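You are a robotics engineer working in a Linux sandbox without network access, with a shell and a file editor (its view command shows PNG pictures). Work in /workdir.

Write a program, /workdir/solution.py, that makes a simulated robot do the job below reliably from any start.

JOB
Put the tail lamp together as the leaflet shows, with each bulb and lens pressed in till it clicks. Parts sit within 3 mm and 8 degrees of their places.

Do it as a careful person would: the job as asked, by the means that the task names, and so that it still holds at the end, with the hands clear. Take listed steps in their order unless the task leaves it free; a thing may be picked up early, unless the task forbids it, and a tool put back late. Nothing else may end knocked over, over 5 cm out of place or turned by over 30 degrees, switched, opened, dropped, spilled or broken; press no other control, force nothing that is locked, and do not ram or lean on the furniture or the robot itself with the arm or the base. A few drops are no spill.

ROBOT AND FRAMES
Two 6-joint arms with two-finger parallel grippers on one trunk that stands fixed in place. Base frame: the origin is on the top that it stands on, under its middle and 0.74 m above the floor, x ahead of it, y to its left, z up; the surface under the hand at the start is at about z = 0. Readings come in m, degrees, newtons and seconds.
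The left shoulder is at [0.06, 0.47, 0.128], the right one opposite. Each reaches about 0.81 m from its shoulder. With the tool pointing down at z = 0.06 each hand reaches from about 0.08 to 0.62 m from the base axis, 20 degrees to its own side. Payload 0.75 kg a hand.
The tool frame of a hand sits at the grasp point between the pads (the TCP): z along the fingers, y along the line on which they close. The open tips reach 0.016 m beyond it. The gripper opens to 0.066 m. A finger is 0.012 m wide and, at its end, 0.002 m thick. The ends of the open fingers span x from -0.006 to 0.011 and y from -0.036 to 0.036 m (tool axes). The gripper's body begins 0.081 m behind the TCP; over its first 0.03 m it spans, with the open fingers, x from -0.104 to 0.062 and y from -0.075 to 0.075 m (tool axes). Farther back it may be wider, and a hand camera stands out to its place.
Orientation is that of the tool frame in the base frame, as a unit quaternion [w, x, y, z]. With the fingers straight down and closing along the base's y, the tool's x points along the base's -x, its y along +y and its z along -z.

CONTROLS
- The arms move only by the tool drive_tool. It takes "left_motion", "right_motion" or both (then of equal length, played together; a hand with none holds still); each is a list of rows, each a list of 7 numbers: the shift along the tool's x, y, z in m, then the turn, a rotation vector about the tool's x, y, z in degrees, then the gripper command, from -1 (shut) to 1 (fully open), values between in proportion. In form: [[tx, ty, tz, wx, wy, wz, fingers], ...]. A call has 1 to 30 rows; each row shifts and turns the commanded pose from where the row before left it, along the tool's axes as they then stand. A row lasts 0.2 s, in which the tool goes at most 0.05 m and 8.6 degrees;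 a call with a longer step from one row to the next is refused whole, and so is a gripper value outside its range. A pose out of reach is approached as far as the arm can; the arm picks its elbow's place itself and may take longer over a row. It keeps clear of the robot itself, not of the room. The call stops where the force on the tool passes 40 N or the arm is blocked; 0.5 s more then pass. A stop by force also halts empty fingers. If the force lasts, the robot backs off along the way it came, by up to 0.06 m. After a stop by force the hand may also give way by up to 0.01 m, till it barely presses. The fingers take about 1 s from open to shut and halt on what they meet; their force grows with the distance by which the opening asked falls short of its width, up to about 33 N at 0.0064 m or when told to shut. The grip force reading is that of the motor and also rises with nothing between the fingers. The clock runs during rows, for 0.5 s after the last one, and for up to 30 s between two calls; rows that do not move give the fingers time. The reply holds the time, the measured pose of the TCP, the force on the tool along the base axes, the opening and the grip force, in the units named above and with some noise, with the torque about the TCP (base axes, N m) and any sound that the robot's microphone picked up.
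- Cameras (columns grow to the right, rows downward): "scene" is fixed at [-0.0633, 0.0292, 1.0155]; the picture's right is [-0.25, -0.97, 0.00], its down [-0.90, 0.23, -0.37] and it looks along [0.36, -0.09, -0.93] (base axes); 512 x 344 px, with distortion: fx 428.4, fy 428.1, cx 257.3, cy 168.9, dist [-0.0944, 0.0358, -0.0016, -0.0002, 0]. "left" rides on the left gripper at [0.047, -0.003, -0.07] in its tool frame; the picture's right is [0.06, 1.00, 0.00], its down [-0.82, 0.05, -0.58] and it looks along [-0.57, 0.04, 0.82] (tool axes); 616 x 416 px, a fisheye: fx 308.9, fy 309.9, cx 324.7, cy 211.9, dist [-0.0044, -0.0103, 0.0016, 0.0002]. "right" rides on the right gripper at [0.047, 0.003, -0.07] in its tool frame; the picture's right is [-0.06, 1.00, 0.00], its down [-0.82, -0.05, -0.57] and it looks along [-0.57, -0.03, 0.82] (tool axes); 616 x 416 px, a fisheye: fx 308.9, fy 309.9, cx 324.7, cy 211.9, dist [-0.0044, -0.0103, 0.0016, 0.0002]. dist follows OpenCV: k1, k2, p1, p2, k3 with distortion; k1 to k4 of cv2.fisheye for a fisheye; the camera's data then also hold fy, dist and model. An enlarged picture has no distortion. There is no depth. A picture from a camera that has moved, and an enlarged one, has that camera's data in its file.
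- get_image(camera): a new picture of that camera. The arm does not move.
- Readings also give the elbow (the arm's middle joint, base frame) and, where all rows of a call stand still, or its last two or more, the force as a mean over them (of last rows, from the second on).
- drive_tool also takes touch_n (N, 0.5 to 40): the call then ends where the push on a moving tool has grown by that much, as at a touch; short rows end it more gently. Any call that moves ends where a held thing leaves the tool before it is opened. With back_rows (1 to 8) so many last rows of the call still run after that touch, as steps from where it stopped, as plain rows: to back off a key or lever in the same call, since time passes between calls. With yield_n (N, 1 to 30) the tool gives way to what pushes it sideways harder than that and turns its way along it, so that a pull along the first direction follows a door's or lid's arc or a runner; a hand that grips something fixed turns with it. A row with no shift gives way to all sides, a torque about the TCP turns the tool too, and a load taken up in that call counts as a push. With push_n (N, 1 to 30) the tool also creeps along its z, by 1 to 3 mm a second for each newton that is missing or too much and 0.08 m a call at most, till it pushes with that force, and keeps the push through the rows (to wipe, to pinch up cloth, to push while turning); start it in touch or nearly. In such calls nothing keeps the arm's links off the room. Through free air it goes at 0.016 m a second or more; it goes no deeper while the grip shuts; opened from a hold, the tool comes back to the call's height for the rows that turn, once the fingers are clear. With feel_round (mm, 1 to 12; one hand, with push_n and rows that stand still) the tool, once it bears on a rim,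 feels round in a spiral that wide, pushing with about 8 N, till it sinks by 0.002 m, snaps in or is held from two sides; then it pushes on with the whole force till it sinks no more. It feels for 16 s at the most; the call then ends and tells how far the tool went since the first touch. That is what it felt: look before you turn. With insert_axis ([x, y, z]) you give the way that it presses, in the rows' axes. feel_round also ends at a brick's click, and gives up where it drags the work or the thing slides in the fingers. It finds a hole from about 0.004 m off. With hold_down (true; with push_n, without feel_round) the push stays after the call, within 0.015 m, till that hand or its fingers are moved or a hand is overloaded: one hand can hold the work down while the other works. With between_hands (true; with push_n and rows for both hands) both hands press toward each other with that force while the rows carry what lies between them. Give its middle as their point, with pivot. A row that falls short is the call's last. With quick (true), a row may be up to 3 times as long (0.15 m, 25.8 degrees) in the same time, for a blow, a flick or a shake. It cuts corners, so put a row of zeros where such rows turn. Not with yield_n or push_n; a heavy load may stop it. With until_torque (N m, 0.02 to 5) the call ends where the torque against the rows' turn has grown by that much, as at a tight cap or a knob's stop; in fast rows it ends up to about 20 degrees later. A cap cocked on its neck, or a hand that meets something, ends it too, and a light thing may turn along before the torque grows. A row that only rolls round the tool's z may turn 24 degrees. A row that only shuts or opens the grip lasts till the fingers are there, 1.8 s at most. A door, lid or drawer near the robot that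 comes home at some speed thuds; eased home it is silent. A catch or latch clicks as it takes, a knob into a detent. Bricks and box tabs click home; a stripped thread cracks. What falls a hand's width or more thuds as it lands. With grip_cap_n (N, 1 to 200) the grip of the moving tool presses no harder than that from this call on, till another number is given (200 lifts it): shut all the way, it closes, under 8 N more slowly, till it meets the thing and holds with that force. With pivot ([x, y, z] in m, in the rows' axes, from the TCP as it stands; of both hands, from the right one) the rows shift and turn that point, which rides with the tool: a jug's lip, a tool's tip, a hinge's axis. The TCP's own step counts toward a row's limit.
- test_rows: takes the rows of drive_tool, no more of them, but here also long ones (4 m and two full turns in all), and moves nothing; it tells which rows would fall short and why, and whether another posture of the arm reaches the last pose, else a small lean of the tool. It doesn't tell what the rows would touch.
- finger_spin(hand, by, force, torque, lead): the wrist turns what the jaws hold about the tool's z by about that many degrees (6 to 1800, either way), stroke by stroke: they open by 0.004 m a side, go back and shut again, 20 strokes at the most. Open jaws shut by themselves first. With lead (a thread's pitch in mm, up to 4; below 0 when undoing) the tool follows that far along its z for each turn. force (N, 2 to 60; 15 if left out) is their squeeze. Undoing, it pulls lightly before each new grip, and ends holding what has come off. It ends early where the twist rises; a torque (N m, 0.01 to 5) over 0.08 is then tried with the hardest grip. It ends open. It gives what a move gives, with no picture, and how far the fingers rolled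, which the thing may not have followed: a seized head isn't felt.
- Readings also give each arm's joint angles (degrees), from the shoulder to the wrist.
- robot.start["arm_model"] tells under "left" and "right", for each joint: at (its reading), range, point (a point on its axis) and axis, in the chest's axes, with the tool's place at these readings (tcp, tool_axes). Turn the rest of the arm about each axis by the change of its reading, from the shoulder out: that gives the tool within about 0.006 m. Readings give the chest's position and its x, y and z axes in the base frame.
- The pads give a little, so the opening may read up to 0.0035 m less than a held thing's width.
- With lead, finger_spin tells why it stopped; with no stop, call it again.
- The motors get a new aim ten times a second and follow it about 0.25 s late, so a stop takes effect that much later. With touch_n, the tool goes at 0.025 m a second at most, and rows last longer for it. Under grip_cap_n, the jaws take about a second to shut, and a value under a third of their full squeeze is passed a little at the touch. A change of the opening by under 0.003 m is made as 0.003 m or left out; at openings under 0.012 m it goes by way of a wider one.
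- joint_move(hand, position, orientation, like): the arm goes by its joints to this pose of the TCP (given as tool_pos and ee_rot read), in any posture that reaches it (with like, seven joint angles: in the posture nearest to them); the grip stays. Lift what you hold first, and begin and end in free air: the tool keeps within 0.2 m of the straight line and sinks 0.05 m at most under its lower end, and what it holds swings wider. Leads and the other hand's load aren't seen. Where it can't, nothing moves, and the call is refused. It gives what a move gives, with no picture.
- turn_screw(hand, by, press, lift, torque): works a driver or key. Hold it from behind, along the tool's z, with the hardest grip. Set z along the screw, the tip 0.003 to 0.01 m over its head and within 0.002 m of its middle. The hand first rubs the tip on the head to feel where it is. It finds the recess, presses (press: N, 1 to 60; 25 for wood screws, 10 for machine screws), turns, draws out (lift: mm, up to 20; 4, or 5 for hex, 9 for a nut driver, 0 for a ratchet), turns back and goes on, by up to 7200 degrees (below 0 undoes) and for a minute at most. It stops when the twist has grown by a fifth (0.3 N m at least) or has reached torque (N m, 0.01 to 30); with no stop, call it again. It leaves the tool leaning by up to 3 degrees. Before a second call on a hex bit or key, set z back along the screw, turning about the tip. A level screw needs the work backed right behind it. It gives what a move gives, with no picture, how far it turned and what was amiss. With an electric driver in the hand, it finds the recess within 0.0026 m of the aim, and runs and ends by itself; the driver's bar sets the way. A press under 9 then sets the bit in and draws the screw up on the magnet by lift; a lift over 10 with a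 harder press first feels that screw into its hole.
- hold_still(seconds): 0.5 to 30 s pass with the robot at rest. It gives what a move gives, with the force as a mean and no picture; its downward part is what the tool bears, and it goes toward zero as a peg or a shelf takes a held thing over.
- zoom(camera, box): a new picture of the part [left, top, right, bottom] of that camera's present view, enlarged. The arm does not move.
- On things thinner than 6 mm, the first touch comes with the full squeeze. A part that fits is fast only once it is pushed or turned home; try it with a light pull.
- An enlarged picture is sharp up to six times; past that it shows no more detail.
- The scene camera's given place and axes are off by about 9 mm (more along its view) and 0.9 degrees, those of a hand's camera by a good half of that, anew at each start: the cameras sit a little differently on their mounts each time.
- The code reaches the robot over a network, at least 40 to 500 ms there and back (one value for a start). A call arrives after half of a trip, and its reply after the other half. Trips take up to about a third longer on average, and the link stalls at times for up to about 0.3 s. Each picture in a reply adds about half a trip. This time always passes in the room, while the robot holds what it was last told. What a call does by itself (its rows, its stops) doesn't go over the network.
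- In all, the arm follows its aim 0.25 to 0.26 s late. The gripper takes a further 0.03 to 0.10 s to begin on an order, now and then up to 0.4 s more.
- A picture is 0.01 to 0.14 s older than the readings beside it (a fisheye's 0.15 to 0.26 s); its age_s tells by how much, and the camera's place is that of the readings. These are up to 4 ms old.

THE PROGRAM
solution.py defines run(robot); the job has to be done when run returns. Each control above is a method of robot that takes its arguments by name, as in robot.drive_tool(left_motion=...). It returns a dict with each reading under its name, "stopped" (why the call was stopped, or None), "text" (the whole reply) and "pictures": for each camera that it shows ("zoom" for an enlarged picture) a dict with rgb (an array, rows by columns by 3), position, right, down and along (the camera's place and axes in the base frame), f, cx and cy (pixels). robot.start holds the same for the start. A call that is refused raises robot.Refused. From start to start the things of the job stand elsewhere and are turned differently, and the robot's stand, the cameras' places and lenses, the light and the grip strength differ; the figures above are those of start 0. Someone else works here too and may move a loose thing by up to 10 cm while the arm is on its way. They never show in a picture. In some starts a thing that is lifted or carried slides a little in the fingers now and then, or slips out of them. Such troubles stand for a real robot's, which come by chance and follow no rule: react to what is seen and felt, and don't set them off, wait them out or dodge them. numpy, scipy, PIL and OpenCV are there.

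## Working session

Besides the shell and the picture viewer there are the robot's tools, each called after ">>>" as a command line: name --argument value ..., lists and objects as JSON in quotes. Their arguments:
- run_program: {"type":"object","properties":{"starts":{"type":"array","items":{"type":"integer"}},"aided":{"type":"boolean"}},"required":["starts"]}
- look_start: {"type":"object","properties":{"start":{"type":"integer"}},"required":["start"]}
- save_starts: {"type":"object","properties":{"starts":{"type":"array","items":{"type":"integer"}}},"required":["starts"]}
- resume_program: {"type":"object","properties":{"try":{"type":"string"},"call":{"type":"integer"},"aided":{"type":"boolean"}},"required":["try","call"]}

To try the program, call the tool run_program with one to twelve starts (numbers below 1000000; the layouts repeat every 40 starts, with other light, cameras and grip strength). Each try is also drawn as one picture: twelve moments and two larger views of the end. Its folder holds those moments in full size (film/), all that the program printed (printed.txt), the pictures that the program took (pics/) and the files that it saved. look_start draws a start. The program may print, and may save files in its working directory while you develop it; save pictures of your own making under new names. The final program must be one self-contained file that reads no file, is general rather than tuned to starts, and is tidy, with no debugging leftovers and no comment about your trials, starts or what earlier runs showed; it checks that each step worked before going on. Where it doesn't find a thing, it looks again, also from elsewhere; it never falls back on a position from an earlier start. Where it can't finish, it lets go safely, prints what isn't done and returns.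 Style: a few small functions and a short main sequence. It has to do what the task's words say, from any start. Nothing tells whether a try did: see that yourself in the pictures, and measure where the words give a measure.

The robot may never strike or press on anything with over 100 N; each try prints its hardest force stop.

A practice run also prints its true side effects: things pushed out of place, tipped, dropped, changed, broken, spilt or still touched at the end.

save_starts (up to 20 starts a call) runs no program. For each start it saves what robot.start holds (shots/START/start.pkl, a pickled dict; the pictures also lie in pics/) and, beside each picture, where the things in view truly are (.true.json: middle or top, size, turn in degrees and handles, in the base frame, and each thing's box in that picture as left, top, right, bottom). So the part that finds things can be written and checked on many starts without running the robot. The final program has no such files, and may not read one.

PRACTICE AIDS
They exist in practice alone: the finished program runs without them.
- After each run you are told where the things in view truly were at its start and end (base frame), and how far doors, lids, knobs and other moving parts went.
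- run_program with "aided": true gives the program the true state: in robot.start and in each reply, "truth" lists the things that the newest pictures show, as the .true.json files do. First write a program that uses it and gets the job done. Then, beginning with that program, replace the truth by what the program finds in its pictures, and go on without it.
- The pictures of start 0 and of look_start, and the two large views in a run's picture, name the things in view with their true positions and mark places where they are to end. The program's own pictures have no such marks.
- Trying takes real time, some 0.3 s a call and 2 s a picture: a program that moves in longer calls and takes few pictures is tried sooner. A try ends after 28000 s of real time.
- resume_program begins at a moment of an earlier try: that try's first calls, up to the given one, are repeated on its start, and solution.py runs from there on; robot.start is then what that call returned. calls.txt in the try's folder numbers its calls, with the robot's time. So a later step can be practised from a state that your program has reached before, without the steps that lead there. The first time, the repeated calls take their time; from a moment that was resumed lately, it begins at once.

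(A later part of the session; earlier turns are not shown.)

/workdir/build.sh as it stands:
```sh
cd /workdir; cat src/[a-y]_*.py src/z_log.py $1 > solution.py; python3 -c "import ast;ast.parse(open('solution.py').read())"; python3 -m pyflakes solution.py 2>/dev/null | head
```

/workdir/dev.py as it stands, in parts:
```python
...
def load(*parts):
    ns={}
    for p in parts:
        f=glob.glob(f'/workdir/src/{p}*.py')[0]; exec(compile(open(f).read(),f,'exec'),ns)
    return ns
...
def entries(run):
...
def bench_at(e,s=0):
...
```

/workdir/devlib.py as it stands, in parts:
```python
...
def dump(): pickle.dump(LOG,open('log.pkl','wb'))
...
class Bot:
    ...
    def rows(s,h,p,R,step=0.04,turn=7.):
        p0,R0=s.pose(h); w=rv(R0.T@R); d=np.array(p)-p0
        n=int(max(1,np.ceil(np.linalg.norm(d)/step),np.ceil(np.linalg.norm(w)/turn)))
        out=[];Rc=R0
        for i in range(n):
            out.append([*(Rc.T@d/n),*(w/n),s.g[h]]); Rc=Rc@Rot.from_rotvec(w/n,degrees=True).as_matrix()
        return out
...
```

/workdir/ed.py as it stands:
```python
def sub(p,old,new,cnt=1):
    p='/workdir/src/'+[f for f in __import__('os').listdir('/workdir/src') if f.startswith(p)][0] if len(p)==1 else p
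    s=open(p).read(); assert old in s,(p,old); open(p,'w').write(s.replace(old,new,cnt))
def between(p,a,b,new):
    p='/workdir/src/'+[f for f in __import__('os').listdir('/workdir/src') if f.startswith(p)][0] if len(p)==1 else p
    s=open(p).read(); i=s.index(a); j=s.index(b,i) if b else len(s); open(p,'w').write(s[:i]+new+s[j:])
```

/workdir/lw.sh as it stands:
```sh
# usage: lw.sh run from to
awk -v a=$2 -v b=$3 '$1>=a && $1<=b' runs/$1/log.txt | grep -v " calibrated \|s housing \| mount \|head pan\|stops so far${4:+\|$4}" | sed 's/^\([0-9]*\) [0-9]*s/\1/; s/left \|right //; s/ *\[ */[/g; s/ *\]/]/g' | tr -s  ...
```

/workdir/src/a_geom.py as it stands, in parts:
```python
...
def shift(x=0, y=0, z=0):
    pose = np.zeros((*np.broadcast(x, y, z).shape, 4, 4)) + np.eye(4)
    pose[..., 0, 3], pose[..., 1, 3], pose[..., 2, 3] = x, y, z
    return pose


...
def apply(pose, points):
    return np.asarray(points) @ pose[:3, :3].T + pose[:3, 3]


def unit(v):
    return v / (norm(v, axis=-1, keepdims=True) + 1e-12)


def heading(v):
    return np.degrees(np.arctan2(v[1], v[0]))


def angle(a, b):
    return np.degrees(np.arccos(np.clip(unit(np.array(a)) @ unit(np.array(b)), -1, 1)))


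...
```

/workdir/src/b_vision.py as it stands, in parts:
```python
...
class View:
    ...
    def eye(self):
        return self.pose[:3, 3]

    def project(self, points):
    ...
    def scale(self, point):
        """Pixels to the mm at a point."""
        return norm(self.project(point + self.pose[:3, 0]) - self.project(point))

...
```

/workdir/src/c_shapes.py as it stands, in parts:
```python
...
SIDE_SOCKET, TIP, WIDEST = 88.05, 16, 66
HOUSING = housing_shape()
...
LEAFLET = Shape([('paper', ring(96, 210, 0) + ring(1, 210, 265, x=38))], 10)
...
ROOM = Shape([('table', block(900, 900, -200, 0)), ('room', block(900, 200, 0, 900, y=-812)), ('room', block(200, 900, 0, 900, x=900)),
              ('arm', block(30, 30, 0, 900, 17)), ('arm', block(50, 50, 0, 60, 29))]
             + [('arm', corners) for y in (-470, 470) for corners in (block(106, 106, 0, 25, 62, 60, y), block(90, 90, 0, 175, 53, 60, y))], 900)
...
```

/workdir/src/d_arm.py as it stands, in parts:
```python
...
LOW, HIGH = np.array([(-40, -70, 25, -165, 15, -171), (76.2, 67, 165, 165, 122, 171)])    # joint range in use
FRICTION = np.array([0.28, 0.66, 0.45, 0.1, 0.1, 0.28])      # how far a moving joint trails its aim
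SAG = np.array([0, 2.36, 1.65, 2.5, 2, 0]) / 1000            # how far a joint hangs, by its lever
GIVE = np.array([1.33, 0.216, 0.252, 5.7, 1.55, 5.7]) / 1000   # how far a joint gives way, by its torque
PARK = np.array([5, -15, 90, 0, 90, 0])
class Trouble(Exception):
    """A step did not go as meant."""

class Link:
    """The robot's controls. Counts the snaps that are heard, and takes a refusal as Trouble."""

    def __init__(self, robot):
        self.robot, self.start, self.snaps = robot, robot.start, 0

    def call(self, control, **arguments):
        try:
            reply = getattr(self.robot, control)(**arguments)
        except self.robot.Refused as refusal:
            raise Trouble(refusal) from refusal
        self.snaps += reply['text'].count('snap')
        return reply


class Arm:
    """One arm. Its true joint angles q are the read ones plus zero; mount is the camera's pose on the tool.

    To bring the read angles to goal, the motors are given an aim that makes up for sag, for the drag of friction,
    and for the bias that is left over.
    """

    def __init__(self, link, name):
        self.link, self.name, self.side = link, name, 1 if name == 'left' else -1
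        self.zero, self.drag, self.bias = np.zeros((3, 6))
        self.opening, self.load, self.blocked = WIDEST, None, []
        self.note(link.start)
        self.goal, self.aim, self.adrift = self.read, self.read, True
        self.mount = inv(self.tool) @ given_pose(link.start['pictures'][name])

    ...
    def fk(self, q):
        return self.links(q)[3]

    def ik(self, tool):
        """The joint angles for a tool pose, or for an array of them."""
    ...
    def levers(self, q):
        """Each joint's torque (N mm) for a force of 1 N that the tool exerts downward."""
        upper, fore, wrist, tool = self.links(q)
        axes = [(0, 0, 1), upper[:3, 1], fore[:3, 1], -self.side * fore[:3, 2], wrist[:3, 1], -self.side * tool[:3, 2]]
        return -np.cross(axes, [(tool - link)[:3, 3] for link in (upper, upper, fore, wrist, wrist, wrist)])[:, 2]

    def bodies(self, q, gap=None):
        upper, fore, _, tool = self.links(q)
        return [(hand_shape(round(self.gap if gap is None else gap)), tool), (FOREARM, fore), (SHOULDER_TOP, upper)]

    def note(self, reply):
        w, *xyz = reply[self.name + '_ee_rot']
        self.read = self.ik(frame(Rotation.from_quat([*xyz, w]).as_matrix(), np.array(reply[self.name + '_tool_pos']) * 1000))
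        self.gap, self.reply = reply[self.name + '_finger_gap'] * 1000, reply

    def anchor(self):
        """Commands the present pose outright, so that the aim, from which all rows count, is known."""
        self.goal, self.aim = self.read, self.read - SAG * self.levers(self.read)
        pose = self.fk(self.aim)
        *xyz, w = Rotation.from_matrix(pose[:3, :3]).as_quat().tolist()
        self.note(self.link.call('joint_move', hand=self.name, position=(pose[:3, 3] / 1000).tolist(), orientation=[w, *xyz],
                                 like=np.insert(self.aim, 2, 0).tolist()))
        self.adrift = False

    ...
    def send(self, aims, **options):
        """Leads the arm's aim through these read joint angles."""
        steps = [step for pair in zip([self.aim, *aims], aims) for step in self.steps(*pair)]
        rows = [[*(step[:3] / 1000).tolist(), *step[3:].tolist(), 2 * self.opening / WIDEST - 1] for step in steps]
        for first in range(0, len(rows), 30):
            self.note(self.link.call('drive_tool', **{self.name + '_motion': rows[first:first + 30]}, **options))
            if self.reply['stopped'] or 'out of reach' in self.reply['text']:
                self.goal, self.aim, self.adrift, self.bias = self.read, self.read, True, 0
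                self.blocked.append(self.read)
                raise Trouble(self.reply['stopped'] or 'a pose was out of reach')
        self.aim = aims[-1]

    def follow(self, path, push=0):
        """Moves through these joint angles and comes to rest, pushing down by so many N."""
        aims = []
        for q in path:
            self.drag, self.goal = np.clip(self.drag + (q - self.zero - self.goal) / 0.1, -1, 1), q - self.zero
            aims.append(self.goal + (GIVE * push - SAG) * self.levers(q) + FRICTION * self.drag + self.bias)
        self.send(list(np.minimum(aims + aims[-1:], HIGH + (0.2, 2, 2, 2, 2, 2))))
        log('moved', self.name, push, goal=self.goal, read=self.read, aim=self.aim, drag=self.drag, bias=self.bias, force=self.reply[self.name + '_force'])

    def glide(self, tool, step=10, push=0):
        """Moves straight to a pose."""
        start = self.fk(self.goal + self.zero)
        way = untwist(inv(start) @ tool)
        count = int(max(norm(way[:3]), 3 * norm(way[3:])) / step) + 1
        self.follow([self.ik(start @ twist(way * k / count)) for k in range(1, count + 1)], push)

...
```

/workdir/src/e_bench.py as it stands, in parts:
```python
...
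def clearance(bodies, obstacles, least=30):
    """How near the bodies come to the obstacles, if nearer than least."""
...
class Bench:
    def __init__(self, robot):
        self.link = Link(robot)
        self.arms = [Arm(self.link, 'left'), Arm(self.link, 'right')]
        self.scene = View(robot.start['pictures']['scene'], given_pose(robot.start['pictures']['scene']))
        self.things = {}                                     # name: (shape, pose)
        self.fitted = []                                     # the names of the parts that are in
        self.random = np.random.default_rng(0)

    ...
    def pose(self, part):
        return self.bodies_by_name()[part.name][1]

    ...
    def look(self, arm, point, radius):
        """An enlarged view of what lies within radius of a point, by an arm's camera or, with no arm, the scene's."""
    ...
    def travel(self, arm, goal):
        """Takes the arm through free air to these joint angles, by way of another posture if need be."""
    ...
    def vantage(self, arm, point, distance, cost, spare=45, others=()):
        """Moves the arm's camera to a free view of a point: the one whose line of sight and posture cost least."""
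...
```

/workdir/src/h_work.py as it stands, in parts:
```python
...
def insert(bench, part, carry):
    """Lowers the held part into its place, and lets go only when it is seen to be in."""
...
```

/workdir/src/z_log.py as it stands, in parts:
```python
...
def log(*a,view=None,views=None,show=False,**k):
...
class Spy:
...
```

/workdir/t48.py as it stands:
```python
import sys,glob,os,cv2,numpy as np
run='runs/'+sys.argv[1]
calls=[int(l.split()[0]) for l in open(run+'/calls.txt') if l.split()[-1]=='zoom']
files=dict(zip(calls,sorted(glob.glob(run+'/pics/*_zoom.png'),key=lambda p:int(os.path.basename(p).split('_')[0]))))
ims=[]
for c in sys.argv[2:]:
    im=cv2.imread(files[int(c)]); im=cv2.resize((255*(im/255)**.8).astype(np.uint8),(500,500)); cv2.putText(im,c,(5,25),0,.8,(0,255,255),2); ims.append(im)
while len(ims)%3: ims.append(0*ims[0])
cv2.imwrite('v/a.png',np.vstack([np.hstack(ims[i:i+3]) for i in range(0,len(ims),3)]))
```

```bash
cd /workdir && cat > t49.py <<'E'
from mlib import *
run=sys.argv[1]; a,b=map(int,sys.argv[2:4]); L=entries(run); last=None
for e in L:
    c=int(e['line'].split()[0])
    if e.get('things'): last=e
    if a<=c<=b and e['tag'][0]=='moved':
        B=bench_at(last,3); arm=B.arms[e['tag'][1]=='right']; q=e['read']+arm.zero
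        cl={n:round(clearance(arm.bodies(q),[body]),1) for n,body in [('room',(ROOM,np.eye(4))),*B.things.items()]}
        print(c,e['tag'][1:],'read',e['read'].round(1),'aim',e['aim'].round(1),'F',e['force'],'tcp',arm.fk(q)[:3,3].round(),{k:v for k,v in cl.items() if v<12})
E
python3 t49.py 028_start7 160 168; python3 t49.py 028_start17 654 665; python3 t49.py 028_start8 96 105;  python3 t49.py 028_start8 150 160; sed -n 162,167p runs/028_start7/calls.txt; sed -n 656,664p runs/028_start17/calls.txt
```

```text
162 ('right', 2) read [  68.    15.1  129.3 -157.1   25.   170.3] aim [  67.9   15.1  129.5 -157.4   25.1  170.6] F [-2.3, -2.5, 9.8] tcp [260. -32.  57.] {'housing': np.float64(8.8), 'reflector': np.float64(1.2), 'stop bulb': np.float64(0.7)}
167 ('left', 0) read [ 72.5   1.  113.3 -17.1  28.5  26.1] aim [ 72.4  -0.7 112.8 -16.7  28.   25.1] F [-0.1, 0.4, -6.5] tcp [221.  33. 151.] {}
168 ('right', 0) read [  69.     3.2  130.6 -144.8   17.4  157. ] aim [  68.9    1.9  130.4 -143.7   16.9  155.7] F [-0.3, -0.3, -7.0] tcp [250. -44. 121.] {}
654 ('right', 0) read [ 60.4  41.9  67.6  33.3  36.7 132. ] aim [ 60.2  41.7  66.2  33.   36.6 132.7] F [-6.8, -12.6, 0.6] tcp [319. 126.  60.] {'stop lens': np.float64(5.5)}
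657 ('right', 0) read [ 61.5  47.6  60.3  31.9  36.5 134.2] aim [ 61.8  47.9  59.5  31.8  36.7 134.4] F [-6.9, -13.5, 6.9] tcp [320. 150.  44.] {}
658 ('right', 0) read [ 61.6  48.   59.8  31.8  36.7 134.2] aim [ 61.8  48.5  59.6  31.7  36.8 134.4] F [-4.6, -9.6, 11.6] tcp [320. 152.  43.] {}
659 ('right', 0) read [ 61.6  48.1  59.7  31.6  37.  134.2] aim [ 61.8  49.   60.   31.7  36.9 134.3] F [-3.2, -8.5, 12.9] tcp [320. 151.  42.] {}
660 ('right', 0) read [ 61.5  48.1  59.8  32.1  37.1 133.8] aim [ 61.7  49.4  60.5  31.8  36.7 134.3] F [-2.0, -5.0, 17.3] tcp [320. 151.  42.] {}
661 ('right', 0) read [ 61.9  50.6  55.1  31.   37.8 135.5] aim [ 62.3  52.9  56.1  30.9  37.2 135.7] F [-4.0, -9.9, 24.8] tcp [322. 164.  43.] {}
662 ('right', 0) read [ 62.   50.3  55.6  31.   37.1 135.4] aim [ 62.4  53.9  56.7  30.8  36.8 135.7] F [-5.4, -14.3, 32.2] tcp [322. 164.  44.] {}
664 ('right', 0) read [ 61.6  45.2  54.9  28.2  41.7 139. ] aim [ 61.9  44.4  53.6  28.2  41.8 139.4] F [0.3, -1.0, -6.3] tcp [323. 157.  99.] {}
96 ('left', 0) read [ -2.1  17.3 117.9  32.7  95.5  28.3] aim [ -2.5  17.1 117.3  33.1  95.8  28. ] F [-7.5, -0.5, 1.5] tcp [294. 371.  84.] {}
98 ('left', 0) read [ 12.2 -22.6 147.9  23.7  54.7  87.9] aim [ 12.7 -23.2 147.9  23.6  54.8  88.4] F [7.3, 0.2, -0.2] tcp [235. 364.  68.] {'room': np.float64(8.0)}
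101 ('left', 0) read [ 14.4 -19.  149.6  25.5  50.1  87.1] aim [ 14.8 -19.  149.6  25.5  49.9  87.1] F [1.1, 0.6, 4.7] tcp [233. 357.  50.] {'room': np.float64(7.9)}
102 ('left', 0) read [ 18.2 -13.1 152.   29.5  41.4  84.9] aim [ 18.3 -12.8 152.   30.   41.2  84.2] F [0.5, 3.3, 13.1] tcp [231. 345.  21.] {'room': np.float64(3.4), 'rack': np.float64(1.2), 'reflector': np.float64(9.7)}
105 ('left', 0) read [ 12.6 -23.  147.9  23.4  55.3  88.6] aim [ 12.4 -23.5 147.   23.5  55.2  88.7] F [-1.2, -1.2, -5.7] tcp [233. 363.  70.] {'room': np.float64(6.8)}
151 ('left', 0) read [ 69.7  32.2  92.2 -22.6 111.9 -19.2] aim [ 69.9  31.8  91.5 -23.  112.3 -19.6] F [-2.2, 10.4, 0.8] tcp [230. 218.  81.] {}
153 ('left', 0) read [ 64.6  15.9 113.6 -19.2  85.8 -19.3] aim [ 64.1  14.4 113.7 -19.3  85.8 -19.7] F [4.4, -9.6, -3.9] tcp [230. 265.  54.] {}
156 ('left', 0) read [ 63.5  16.3 117.  -19.9  82.  -19. ] aim [ 63.3  16.  117.3 -20.1  82.  -18.6] F [-0.2, -1.3, 3.9] tcp [230. 279.  38.] {}
157 ('left', 0) read [ 63.7  16.2 117.  -19.9  81.9 -18.6] aim [ 63.3  15.8 117.2 -20.1  81.9 -18.6] F [0.6, -1.9, 4.0] tcp [230. 278.  39.] {}
158 ('left', 0) read [ 62.7  16.4 120.7 -20.8  77.3 -18.1] aim [ 61.8  16.9 122.1 -21.3  75.9 -17.8] F [0.2, -14.7, 25.5] tcp [230. 291.  23.] {'room': np.float64(7.6), 'housing': np.float64(11.4), 'rack': np.float64(1.7), 'reflector': np.float64(9.9)}
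160 ('left', 0) read [ 62.4  10.1 119.1 -20.4  83.8 -20.7] aim [ 62.2   9.4 118.5 -20.4  84.2 -21. ] F [-0.5, 0.2, -6.1] tcp [231. 291.  65.] {}
162 355.1 s drive_tool
163 355.3 s zoom
164 355.5 s zoom
165 357.9 s drive_tool
166 359.5 s drive_tool
167 361.4 s drive_tool
656 1298.4 s zoom
657 1300.7 s drive_tool
658 1302.7 s drive_tool
659 1304.6 s drive_tool
660 1306.5 s drive_tool
661 1308.5 s drive_tool
662 1310.4 s drive_tool
663 1312.0 s drive_tool
664 1313.9 s drive_tool
```

```bash
cd /workdir && python3 t48.py 028_start17 646 652 656 && cp v/a.png v/b.png; python3 t48.py 028_start8 97 100 115 152 155 && python3 -c "
import cv2,numpy as np
cv2.imwrite('/workdir/v/a.png',np.vstack([cv2.imread('/workdir/v/b.png'),cv2.imread('/workdir/v/a.png')]))"; sh lw.sh 028_start8 36 160 "trued\|spot" | grep -i "reflector\|rack" | head -30
```

```text
36 fixture rack 0.808714[-0.2 -5.6 -0. 0. -0. 0.3][226.6 275.2]
74 examined reflector 0.76 0[219.6 307.3 14.2][-0. 0. -1.] TRUE[238. 452. 13.] 158.0 0[0.0, 0.026]
92 examined reflector 0.47 0[223. 249.4 13.7][0. -0. 1.] TRUE[238. 452. 13.] 158.0 0[0.0, 0.026]
97 examined reflector 0.76 0[232. 307.8 15.][-0. 0.1 -1.] TRUE[238. 452. 13.] 158.0 0[0.0, 0.026]
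97 plan reflector False 502.12 43 21 80[360.1 326.5 46.]
100 pregrasp reflector 0.73 0.7[0.2 -0.1 -0.8 -0. 0. 0.1]
103 gripped reflector 54.5 18.8[-0. 5.9 0.7 -1.4 -0. 0.]
105 TROUBLE reflector the fingers missed the reflector
111 examined reflector 0.58 0[312. 156.5 13.4][-0. 0. 1.] TRUE[238. 452. 13.] 158.0 0[0.0, 0.026]
116 examined reflector 0.81 0[232.8 308.2 10.9][-0. 0.1 -1.] TRUE[238. 452. 13.] 158.0 0[0.0, 0.026]
116 TROUBLE reflector found no way to take hold of the reflector
122 examined reflector 0.56 0[312.6 156.6 12.8][-0. 0. 1.] TRUE[238. 452. 13.] 158.0 0[0.0, 0.026]
129 examined reflector 0.69 0[231.2 305.1 13.3][-0.1 0. -1.] TRUE[238. 452. 13.] 158.0 0[0.0, 0.026]
139 examined reflector 0.59 0[227.8 303.9 14.1][-0. 0. 1.] TRUE[238. 452. 13.] 158.0 0[0.0, 0.026]
142 examined reflector 0.59 0[230. 248.3 12.3][-0. -0. 1.] TRUE[238. 452. 13.] 158.0 0[0.0, 0.026]
147 examined reflector 0.44 0[216. 248.2 12.9][-0. 0. 1.] TRUE[238. 452. 13.] 158.0 0[0.0, 0.026]
152 examined reflector 0.74 0[231.4 306. 15.7][-0. -0. -1.] TRUE[238. 452. 13.] 158.0 0[0.0, 0.026]
152 plan reflector False 485.63 43 39 65[345.7 306.6 46.]
155 pregrasp reflector 0.62 0.66[1.2 1.6 1. 0.3 -0.4 0.3]
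159 TROUBLE reflector stopped in row 6 (hand): the force on the tool passed its limit at 40 N (the readings are from after the stop); the commanded pose is now the measured oneTraceback (most recent call last):
  File "/workdir/t48.py", line 7, in <module>
    im=cv2.imread(files[int(c)]); im=cv2.resize((255*(im/255)**.8).astype(np.uint8),(500,500)); cv2.putText(im,c,(5,25),0,.8,(0,255,255),2); ims.append(im)
                  ~~~~~^^^^^^^^
KeyError: 646
Traceback (most recent call last):
  File "/workdir/t48.py", line 7, in <module>
    im=cv2.imread(files[int(c)]); im=cv2.resize((255*(im/255)**.8).astype(np.uint8),(500,500)); cv2.putText(im,c,(5,25),0,.8,(0,255,255),2); ims.append(im)
                  ~~~~~^^^^^^^^
KeyError: 115
```

View /workdir/v/a.png

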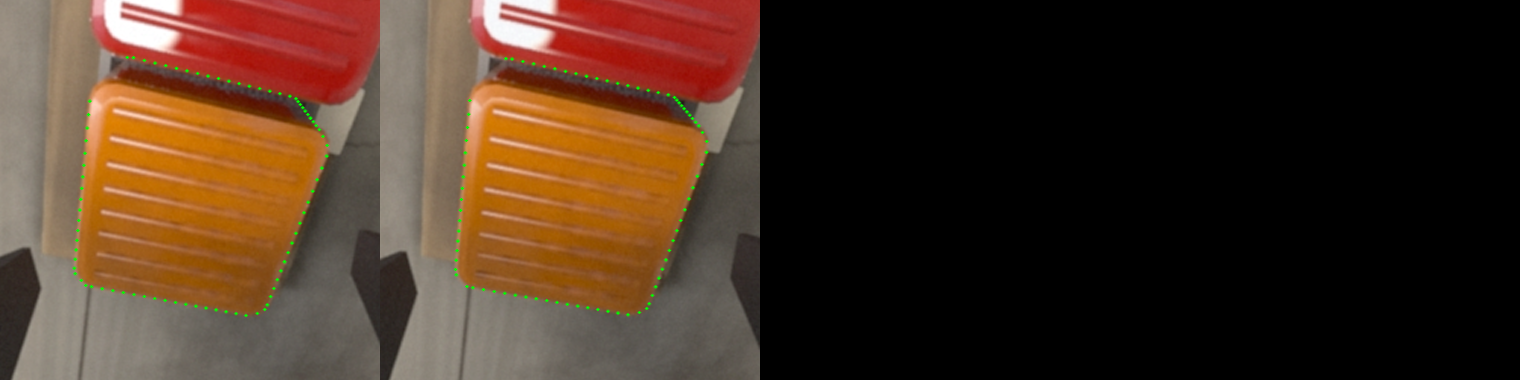

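```bash
cd /workdir && awk '$1>=640 && $1<=680 && $NF=="zoom"{printf $1" "}' runs/028_start17/calls.txt; python3 t48.py 028_start17 $(awk '$1>=644 && $1<=672 && $NF=="zoom"{printf $1" "}' runs/028_start17/calls.txt | cut -d' ' -f1-6); python3 - <<'E'
import sys; sys.path.insert(0,'/workdir')
from mlib import *
L=[e for e in entries('028_start17') if e.get('things') and int(e['line'].split()[0])==656][0]
for n,T in L['things'].items(): print(n,T[:3,3].round(), round(heading(T[:,0])))
for t in L['true']: print(t['name'],(np.array(t['centre'])*1000).round())
E
```

```text
649 650 652 656 669 670 672 676 housing [216.  31.   0.] 1
leaflet [480.  11.   0.] -1
rack [123. 274.   0.] 1
stop lens [313. -61.  -1.] 162
reflector [216.  31.  21.] 1
left indicator lens [ 398. -271.   -2.] 173
right indicator lens [  99. -301.   -0.] 138
stop bulb [216.  31.  20.] 1
left amber bulb [215. 119.  20.] 1
right amber bulb [318. 194.   9.] -171
lamp reflector [215.  30.  33.]
stop bulb [215.  30.  43.]
amber bulb [215. 118.  39.]
amber bulb [319. 174.   8.]
stop lens [312. -61.  23.]
indicator lens [  96. -300.   20.]
indicator lens [ 397. -271.   20.]
leaflet [476.   1. 133.]
```

View /workdir/v/a.png

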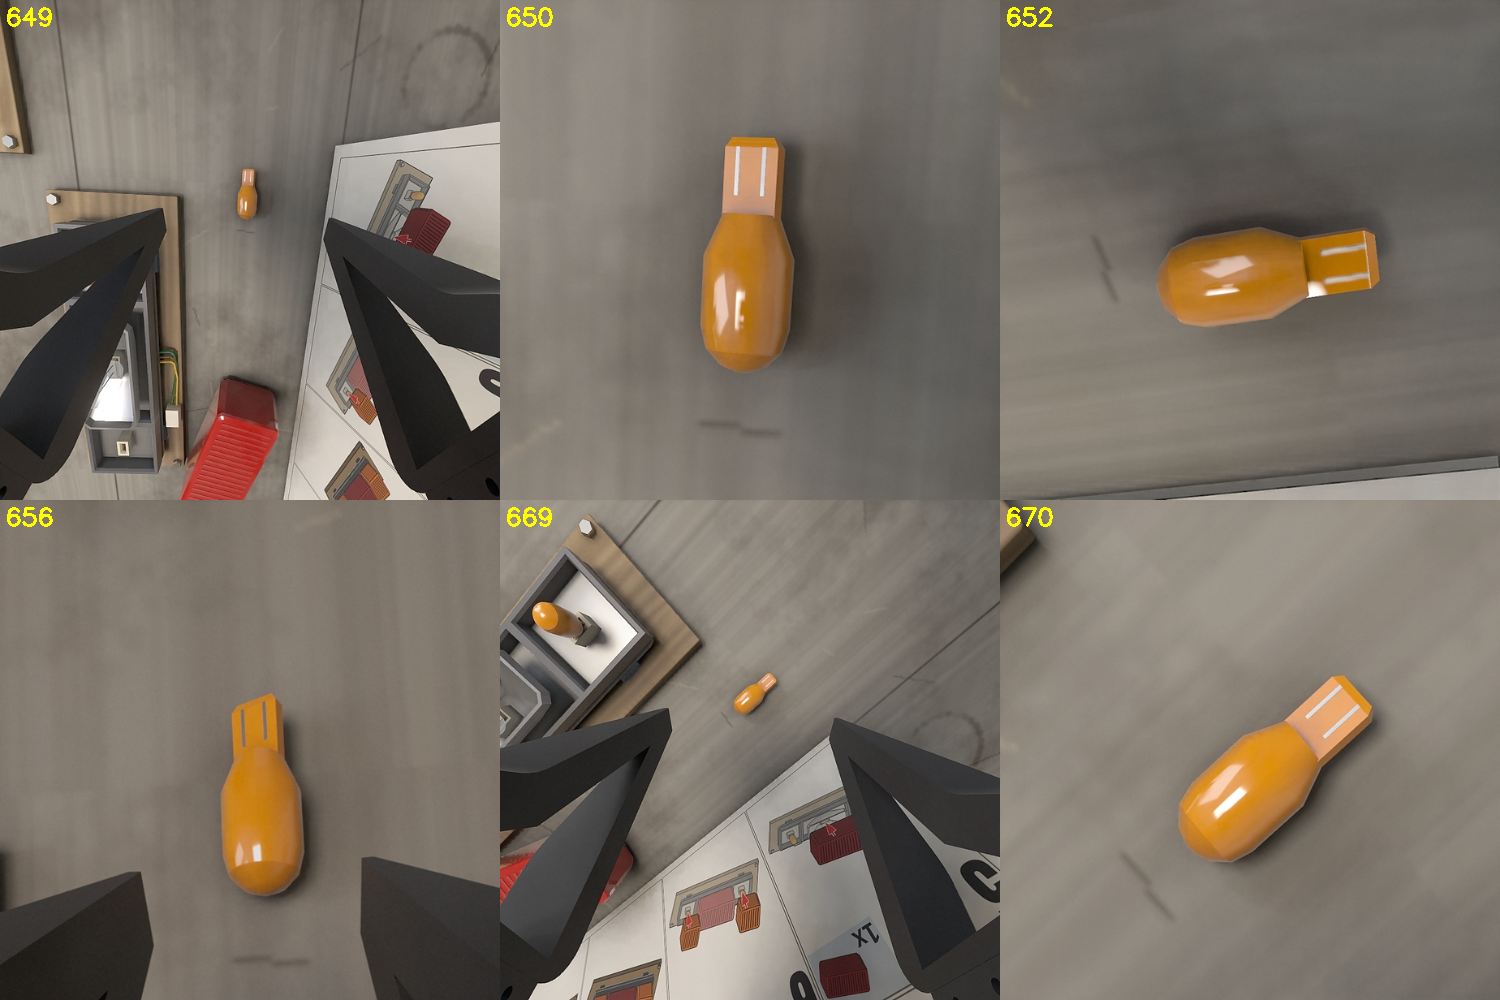

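```bash
cd /workdir && cp -r src old/src_028 && python3 - <<'E'
from ed import *
between('d','class Link:','class Arm:','''class Link:
    """The robot's controls. Keeps both arms' readings fresh, counts the snaps that are heard, and takes a refusal as Trouble."""

    def __init__(self, robot):
        self.robot, self.start, self.snaps = robot, robot.start, 0
        self.arms = [Arm(self, 'left'), Arm(self, 'right')]

    def call(self, control, **arguments):
        try:
            reply = getattr(self.robot, control)(**arguments)
        except self.robot.Refused as refusal:
            raise Trouble(refusal) from refusal
        self.snaps += reply['text'].count('snap')
        for arm in self.arms:
            arm.note(reply)
        return reply


''')
sub('d','''        self.note(self.link.call('joint_move', hand=self.name, position=(pose[:3, 3] / 1000).tolist(), orientation=[w, *xyz],
                                 like=np.insert(self.aim, 2, 0).tolist()))''','''        self.link.call('joint_move', hand=self.name, position=(pose[:3, 3] / 1000).tolist(), orientation=[w, *xyz],
                       like=np.insert(self.aim, 2, 0).tolist())''')
sub('d',"self.note(self.link.call('drive_tool', **{self.name + '_motion': rows[first:first + 30]}, **options))","self.link.call('drive_tool', **{self.name + '_motion': rows[first:first + 30]}, **options)")
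between('d','    def follow(','        log(','''    def follow(self, path, push=0):
        """Moves through these joint angles and comes to rest, pushing down by so many N; then eases off, lest it creep on."""
        aims, drag = [], 0
        for q in path:
            drag, self.goal = np.clip(drag + (q - self.zero - self.goal) / 0.07, -1, 1), q - self.zero
            aims.append(self.goal + (GIVE * push - SAG) * self.levers(q) + FRICTION * drag + self.bias)
        self.send(list(np.minimum(aims + aims[-1:] * 2 + [aims[-1] - FRICTION * drag], HIGH + (0.2, 2, 2, 2, 2, 2))))
''')
sub('d','drag=self.drag','drag=drag')
sub('d','self.zero, self.drag, self.bias = np.zeros((3, 6))','self.zero, self.bias = np.zeros((2, 6))')
sub('e',"self.arms = [Arm(self.link, 'left'), Arm(self.link, 'right')]","self.arms = self.link.arms")
E
cat > exp4.py <<'E'
def run(robot):
    robot=Spy(robot); b=Bench(robot); L,R=b.arms
    for arm in b.arms:
        arm.anchor(); arm.follow([np.r_[arm.q[0], PARK[1:5], arm.q[5]], PARK])
    b.things={'housing':(HOUSING,shift(216,31)),'leaflet':(LEAFLET,shift(480,11))}
    r=robot.zoom(camera='scene',box=[100,100,200,200]); print(sorted(r.keys()))
    q=np.array([60.4,41.9,67.6,33.3,36.7,132.]); T=R.fk(q)
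    b.travel(R,R.ik(shift(z=40)@T)); R.glide(T)
    for k in range(6):
        robot.hold_still(seconds=5); b.link.call('get_image',camera='scene'); print((R.read-R.goal).round(2))
    p=np.array([320,10,60.])
    b.vantage(L,p,260,lambda way,q:angle(way,(1,-0.2,-.35)),150)
    out=[]
    for d in (0,10,20,30,40):
        R.glide(T@shift(z=d)); print(d,(R.tool-T@shift(z=d))[:3,3].round(1),R.reply['right_force'])
        v=b.look(L,p,200); w=b.look(None,p,200); out.append((v,w,R.bodies(R.q)))
    pickle.dump([[(x.rgb.astype('u1'),[x.project(apply(T,S.points)) for S,T in B[:1]]) for x in (v,w)] for v,w,B in out],open('hand.pkl','wb'))
    R.glide(T)
E
sh build.sh exp4.py
```

```text
(no output)
```

>>> run_program --starts '[17]' --aided true

```text
start 17: the program crashed; ended at 24 s after 9 calls; force stops 0; side effects: none; picture: runs/029_start17/film.png
truly, at the start (base frame, m): lamp reflector middle [0.008, 0.128, 0.013], turned -21.0 degrees; stop bulb middle [0.15, 0.052, 0.014], turned 122.0 degrees; amber bulb middle [0.315, 0.293, 0.008], turned 55.0 degrees; amber bulb middle [0.16, 0.229, 0.011], turned -76.0 degrees; stop lens middle [0.312, -0.061, 0.023], turned -109.0 degrees; indicator lens middle [0.096, -0.3, 0.02], turned 48.0 degrees; indicator lens middle [0.397, -0.271, 0.02], turned -98.0 degrees; leaflet middle [0.476, 0.001, 0.133], turned -91.0 degrees
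truly, at the end (base frame, m): lamp reflector middle [0.008, 0.128, 0.013], turned -21.0 degrees; stop bulb middle [0.15, 0.052, 0.014], turned 122.0 degrees; amber bulb middle [0.315, 0.293, 0.008], turned 55.0 degrees; amber bulb middle [0.16, 0.229, 0.011], turned -76.0 degrees; stop lens middle [0.312, -0.061, 0.023], turned -109.0 degrees; indicator lens middle [0.096, -0.3, 0.02], turned 48.0 degrees; indicator lens middle [0.397, -0.271, 0.02], turned -98.0 degrees; leaflet middle [0.476, 0.001, 0.133], turned -91.0 degrees
['3.41 times; it has an f, cx and cy of its own', 'pictures', 'stopped', 'text', 'truth']
Traceback (most recent call last):
  File "solution.py", line 1322, in run
    robot.hold_still(seconds=5); b.link.call('get_image',camera='scene'); print((R.read-R.goal).round(2))
                                 ~~~~~~~~~~~^^^^^^^^^^^^^^^^^^^^^^^^^^^^
  File "solution.py", line 433, in call
    arm.note(reply)
    ~~~~~~~~^^^^^^^
  File "solution.py", line 498, in note
    w, *xyz = reply[self.name + '_ee_rot']
              ~~~~~^^^^^^^^^^^^^^^^^^^^^^^
KeyError: 'left_ee_rot'
```

```bash
cd /workdir && python3 - <<'E'
from ed import *
sub('d','''        for arm in self.arms:
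            arm.note(reply)
        return reply''','''        for arm in self.arms if control != 'zoom' else ():
            arm.note(reply)
        return reply''')
sub('/workdir/exp4.py',"robot.hold_still(seconds=5); b.link.call('get_image',camera='scene');","b.link.call('hold_still',seconds=5);")
sub('/workdir/exp4.py',"    r=robot.zoom(camera='scene',box=[100,100,200,200]); print(sorted(r.keys()))\n","")
E
sh build.sh exp4.py
```

```text
(no output)
```

>>> run_program --starts '[17]' --aided true

```text
start 17: the program ran to its end; ended at 71 s after 29 calls; force stops 0; side effects: none; picture: runs/030_start17/film.png
truly, at the start (base frame, m): lamp reflector middle [0.008, 0.128, 0.013], turned -21.0 degrees; stop bulb middle [0.15, 0.052, 0.014], turned 122.0 degrees; amber bulb middle [0.315, 0.293, 0.008], turned 55.0 degrees; amber bulb middle [0.16, 0.229, 0.011], turned -76.0 degrees; stop lens middle [0.312, -0.061, 0.023], turned -109.0 degrees; indicator lens middle [0.096, -0.3, 0.02], turned 48.0 degrees; indicator lens middle [0.397, -0.271, 0.02], turned -98.0 degrees; leaflet middle [0.476, 0.001, 0.133], turned -91.0 degrees
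truly, at the end (base frame, m): lamp reflector middle [0.008, 0.128, 0.013], turned -21.0 degrees; stop bulb middle [0.15, 0.052, 0.014], turned 122.0 degrees; amber bulb middle [0.315, 0.293, 0.008], turned 55.0 degrees; amber bulb middle [0.16, 0.229, 0.011], turned -76.0 degrees; stop lens middle [0.311, -0.064, 0.023], turned -108.0 degrees; indicator lens middle [0.096, -0.3, 0.02], turned 48.0 degrees; indicator lens middle [0.397, -0.271, 0.02], turned -98.0 degrees; leaflet middle [0.476, 0.001, 0.133], turned -91.0 degrees
[ 0.  -0.3 -0.  -0.2 -0.1  0.1]
[ 0.1 -0.4  0.1 -0.2 -0.2  0.1]
[ 0.  -0.4  0.1 -0.2 -0.2  0.1]
[ 0.1 -0.4  0.1 -0.2 -0.2  0.1]
[ 0.1 -0.4  0.1 -0.2 -0.2  0.1]
[ 0.1 -0.4  0.1 -0.2 -0.2  0.1]
0 [0.3 0.3 4.2] [0.8, 0.2, -1.2]
10 [-0.2  0.9  3.8] [-1.8, -3.8, -0.2]
20 [-2.3 -0.4  3.1] [-5.7, -9.7, -1.5]
30 [-1.6  0.2  3.3] [-4.2, -8.3, -0.6]
40 [0.7 0.2 9.6] [-6.9, -14.0, 0.6]
```

```bash
cd /workdir && python3 - <<'E'
import pickle,cv2,numpy as np
o=pickle.load(open('runs/030_start17/hand.pkl','rb')); ims=[]
for k,j in ((0,0),(4,0)):
    im,P=o[k][j]; s=750/im.shape[0]; im=cv2.resize((255*(im[...,::-1]/255)**.6).astype('u1'),None,fx=s,fy=s)
    for p in P[0]: cv2.circle(im,tuple((p*s).round().astype(int)),2,(0,255,0),-1)
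    ims.append(im)
cv2.imwrite('v/a.png',np.hstack(ims))
E
```

```text
(no output)
```

View /workdir/v/a.png

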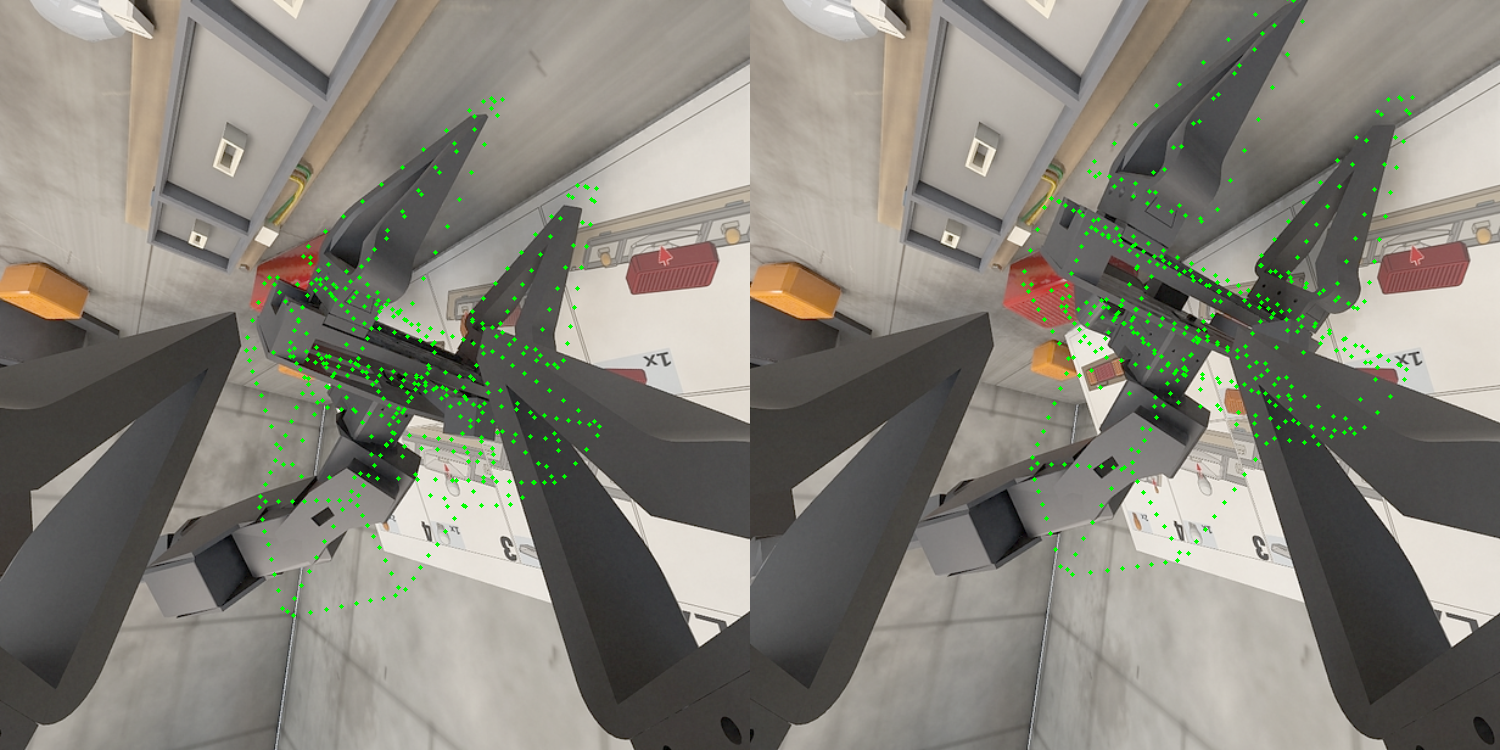

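```bash
cd /workdir && cat > exp4.py <<'E'
def run(robot):
    robot=Spy(robot); b=Bench(robot); L,R=b.arms
    for arm in b.arms:
        arm.anchor(); arm.follow([np.r_[arm.q[0], PARK[1:5], arm.q[5]], PARK])
    b.things={'housing':(HOUSING,shift(216,31)),'leaflet':(LEAFLET,shift(480,11))}
    out=[]
    for q6 in (0,90,-90):
        best=None
        for q in b.random.uniform((50,-40,30,-60,15,-170),(76,20,110,60,100,170),(20000,6)):
            T=R.fk(q); p=apply(T,(-30,0,-110)); s=unit(b.scene.eye-p); ax=T[:3,1] if q6==0 else T[:3,0]*np.sign(q6)
            c=angle(s,ax)+norm(p-(200,-50,450))/15
            if best is None or c<best[0]: best=c,q,p
        b.travel(R,best[1]); w=b.look(None,best[2],170); print(best[0],best[1])
        out.append((w.rgb.astype('u1'),[w.project(apply(T,S.points)) for S,T in R.bodies(R.q)[:1]],w.scale(best[2])))
    pickle.dump(out,open('hand.pkl','wb'))
E
sh build.sh exp4.py
```

```text
(no output)
```

>>> run_program --starts '[17]' --aided true

```text
start 17: the program ran to its end; ended at 30 s after 10 calls; force stops 0; side effects: none; picture: runs/031_start17/film.png
truly, at the start (base frame, m): lamp reflector middle [0.008, 0.128, 0.013], turned -21.0 degrees; stop bulb middle [0.15, 0.052, 0.014], turned 122.0 degrees; amber bulb middle [0.315, 0.293, 0.008], turned 55.0 degrees; amber bulb middle [0.16, 0.229, 0.011], turned -76.0 degrees; stop lens middle [0.312, -0.061, 0.023], turned -109.0 degrees; indicator lens middle [0.096, -0.3, 0.02], turned 48.0 degrees; indicator lens middle [0.397, -0.271, 0.02], turned -98.0 degrees; leaflet middle [0.476, 0.001, 0.133], turned -91.0 degrees
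truly, at the end (base frame, m): lamp reflector middle [0.008, 0.128, 0.013], turned -21.0 degrees; stop bulb middle [0.15, 0.052, 0.014], turned 122.0 degrees; amber bulb middle [0.315, 0.293, 0.008], turned 55.0 degrees; amber bulb middle [0.16, 0.229, 0.011], turned -76.0 degrees; stop lens middle [0.312, -0.061, 0.023], turned -109.0 degrees; indicator lens middle [0.096, -0.3, 0.02], turned 48.0 degrees; indicator lens middle [0.397, -0.271, 0.02], turned -98.0 degrees; leaflet middle [0.476, 0.001, 0.133], turned -91.0 degrees
8.653996901870574 [62.4 15.8 45.3 16.9 88.5 36.9]
6.596336426322889 [ 72.1  11.8  64.3 -23.4  40.8 152.2]
7.263395841782138 [ 69.    5.3  83.9 -43.8  30.1  -5.9]
```

```bash
cd /workdir && python3 - <<'E'
import pickle,cv2,numpy as np
o=pickle.load(open('runs/031_start17/hand.pkl','rb')); ims=[]
for im,P,sc in o:
    s=660/im.shape[0]; im=cv2.resize((255*(im[...,::-1]/255)**.55).astype('u1'),None,fx=s,fy=s); print(sc*s)
    for p in P[0]: cv2.circle(im,tuple((p*s).round().astype(int)),1,(0,255,0),-1)
    ims.append(im)
cv2.imwrite('v/a.png',np.hstack(ims))
E
```

```text
1.9337850827698593
1.9234373155876943
1.9206491816544127
```

View /workdir/v/a.png

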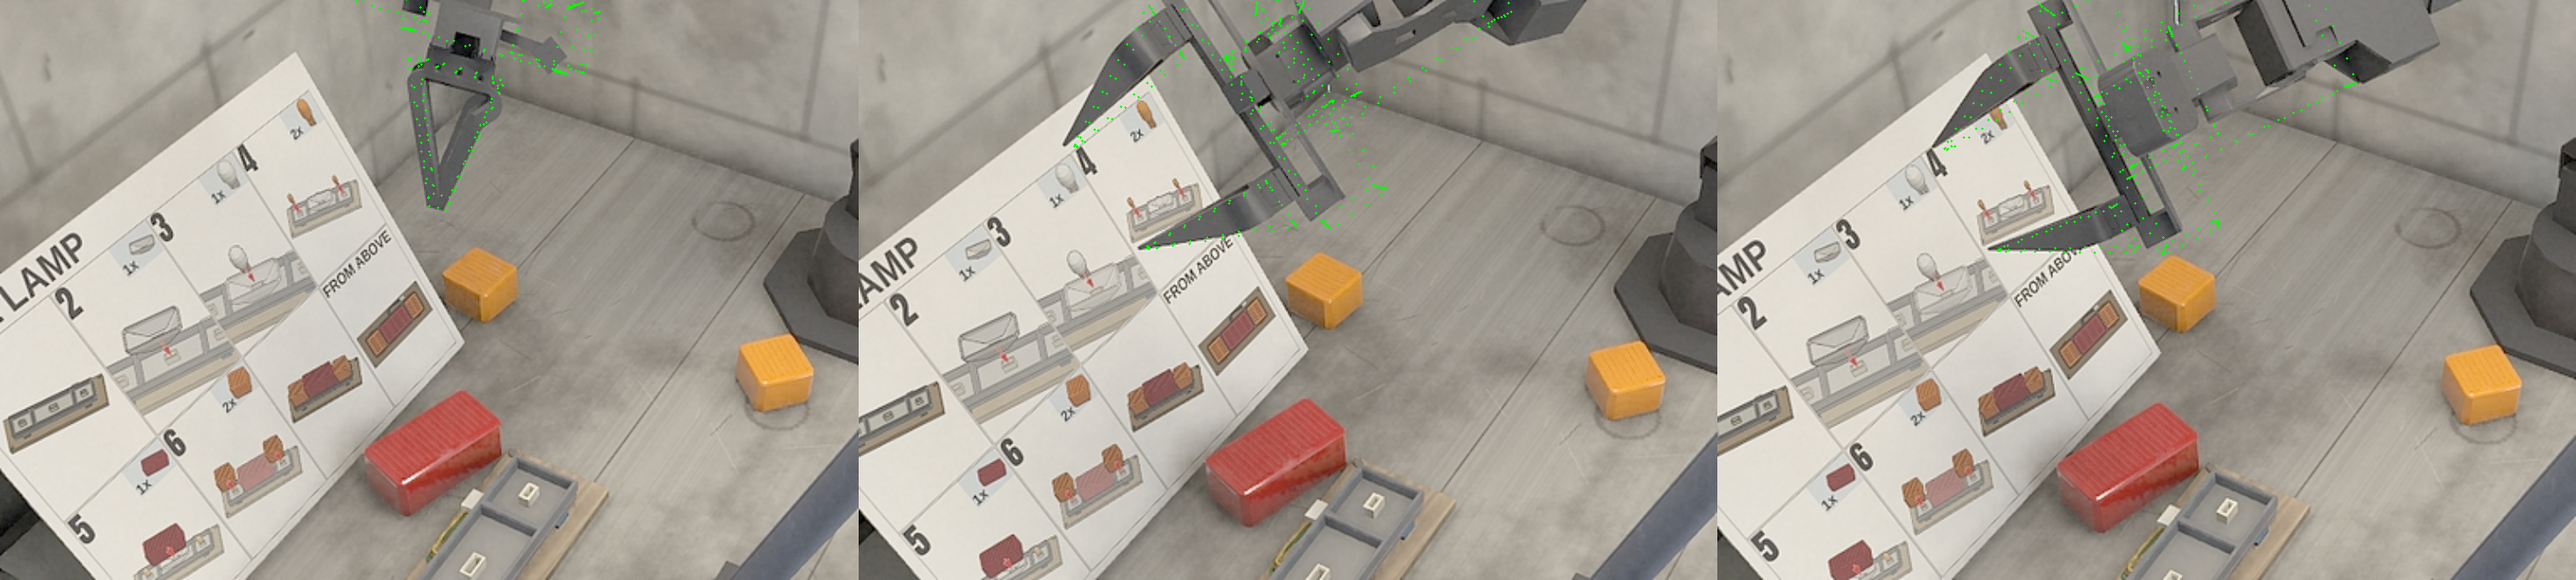

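```bash
cd /workdir && cat > t50.py <<'E'
from mlib import *
R=[]
for run in sorted(glob.glob(f'runs/{sys.argv[1]}_*')):
    L=entries(run[5:]); b=bench_at([e for e in L if e['tag'][0]=='surveyed'][0],3); prev={}
    for e in L:
        if e['tag'][0]=='moved' and e['tag'][2]==0:
            a=b.arms[e['tag'][1]=='right']; m=((a.fk(e['read'])-a.fk(e['goal']))@(0,0,TIP,1))[:3]
            d=abs(e['goal']-prev.get(a.name,0*e['goal'])).max(); prev[a.name]=e['goal']
            R.append((norm(m),d,a.fk(e['goal'])[2,3],run[5:],e['line'],m.round(),e['force']))
A=np.array([r[:3] for r in R])
for name,k in (('far',A[:,1]>25),('near',(A[:,1]<=25)&(A[:,1]>0)),('again',A[:,1]==0)): print(name,k.sum(),np.percentile(A[k,0],(50,90,99,100)))
for r in sorted([r for r in R if r[1]<=25],key=lambda r:-r[0])[:22]: print(np.round(r[:3],1),*r[3:])
E
python3 t50.py 028
```

```text
far 1183 [ 2.61  5.16  7.87 13.6 ]
near 1567 [ 1.87  3.92 10.25 29.53]
again 1136 [ 1.43  2.94  6.48 30.41]
[30.4  0.  19. ] 028_start17 662 moved [ 4.  6. 30.] [-5.4, -14.3, 32.2]
[29.5  4.4 19. ] 028_start17 661 moved [ 4.  5. 29.] [-4.0, -9.9, 24.8]
[24.6  9.4 72.3] 028_start19 423 moved [ -2.  19. -15.] [-1.7, 10.8, -22.1]
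[ 20.8   5.4 137. ] 028_start19 425 moved [ 18. -11.  -3.] [2.3, -9.2, -6.0]
[16.5  5.7 86.6] 028_start17 664 moved [ 1.  1. 16.] [0.3, -1.0, -6.3]
[16.5  6.7 32. ] 028_start17 657 moved [ 2.  3. 16.] [-6.9, -13.5, 6.9]
[16.  0. 32.] 028_start17 658 moved [ 2.  5. 15.] [-4.6, -9.6, 11.6]
[15.2  0.  32. ] 028_start17 659 moved [ 1.  4. 14.] [-3.2, -8.5, 12.9]
[14.9  0.  32. ] 028_start17 660 moved [ 2.  4. 14.] [-2.0, -5.0, 17.3]
[ 13.9   9.7 108.1] 028_start7 168 moved [-1.  7. 12.] [-0.3, -0.3, -7.0]
[ 13.5   1.7 112.7] 028_start19 1207 moved [-13.  -1.   0.] [2.5, -12.0, -0.8]
[ 13.    0.8 114.4] 028_start19 1136 moved [-13.  -2.   2.] [4.7, -18.8, 2.6]
[12.8  4.  92.1] 028_start17 480 moved [  2.   2. -12.] [-0.2, 0.2, -4.6]
[ 12.3   2.1 115. ] 028_start19 978 moved [-11.  -5.  -2.] [3.2, -15.7, 0.7]
[ 12.1   9.3 114.2] 028_start19 1107 moved [ -1.   3. -12.] [-0.9, 3.9, -4.9]
[11.5 10.7 69.9] 028_start19 1169 moved [ 0.  1. 12.] [-1.8, 4.1, 0.3]
[ 11.4  15.4 113.8] 028_start19 789 moved [-10.  -5.   2.] [-4.6, 19.2, -4.4]
[ 10.6   0.8 114.2] 028_start19 846 moved [-9. -4. -3.] [5.5, -23.8, 1.6]
[ 10.4   1.6 114.8] 028_start19 793 moved [-10.  -4.   0.] [4.6, -20.5, 2.1]
[10.3  1.5 45.5] 028_start20 548 moved [-0.  1. 10.] [3.3, 8.0, 14.7]
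[10.2  4.1 84.3] 028_start5 361 moved [ -1.  -2. -10.] [5.6, 12.1, 0.5]
[ 9.6  6.  15.6] 028_start8 158 moved [-1. -6.  7.] [0.2, -14.7, 25.5]
```

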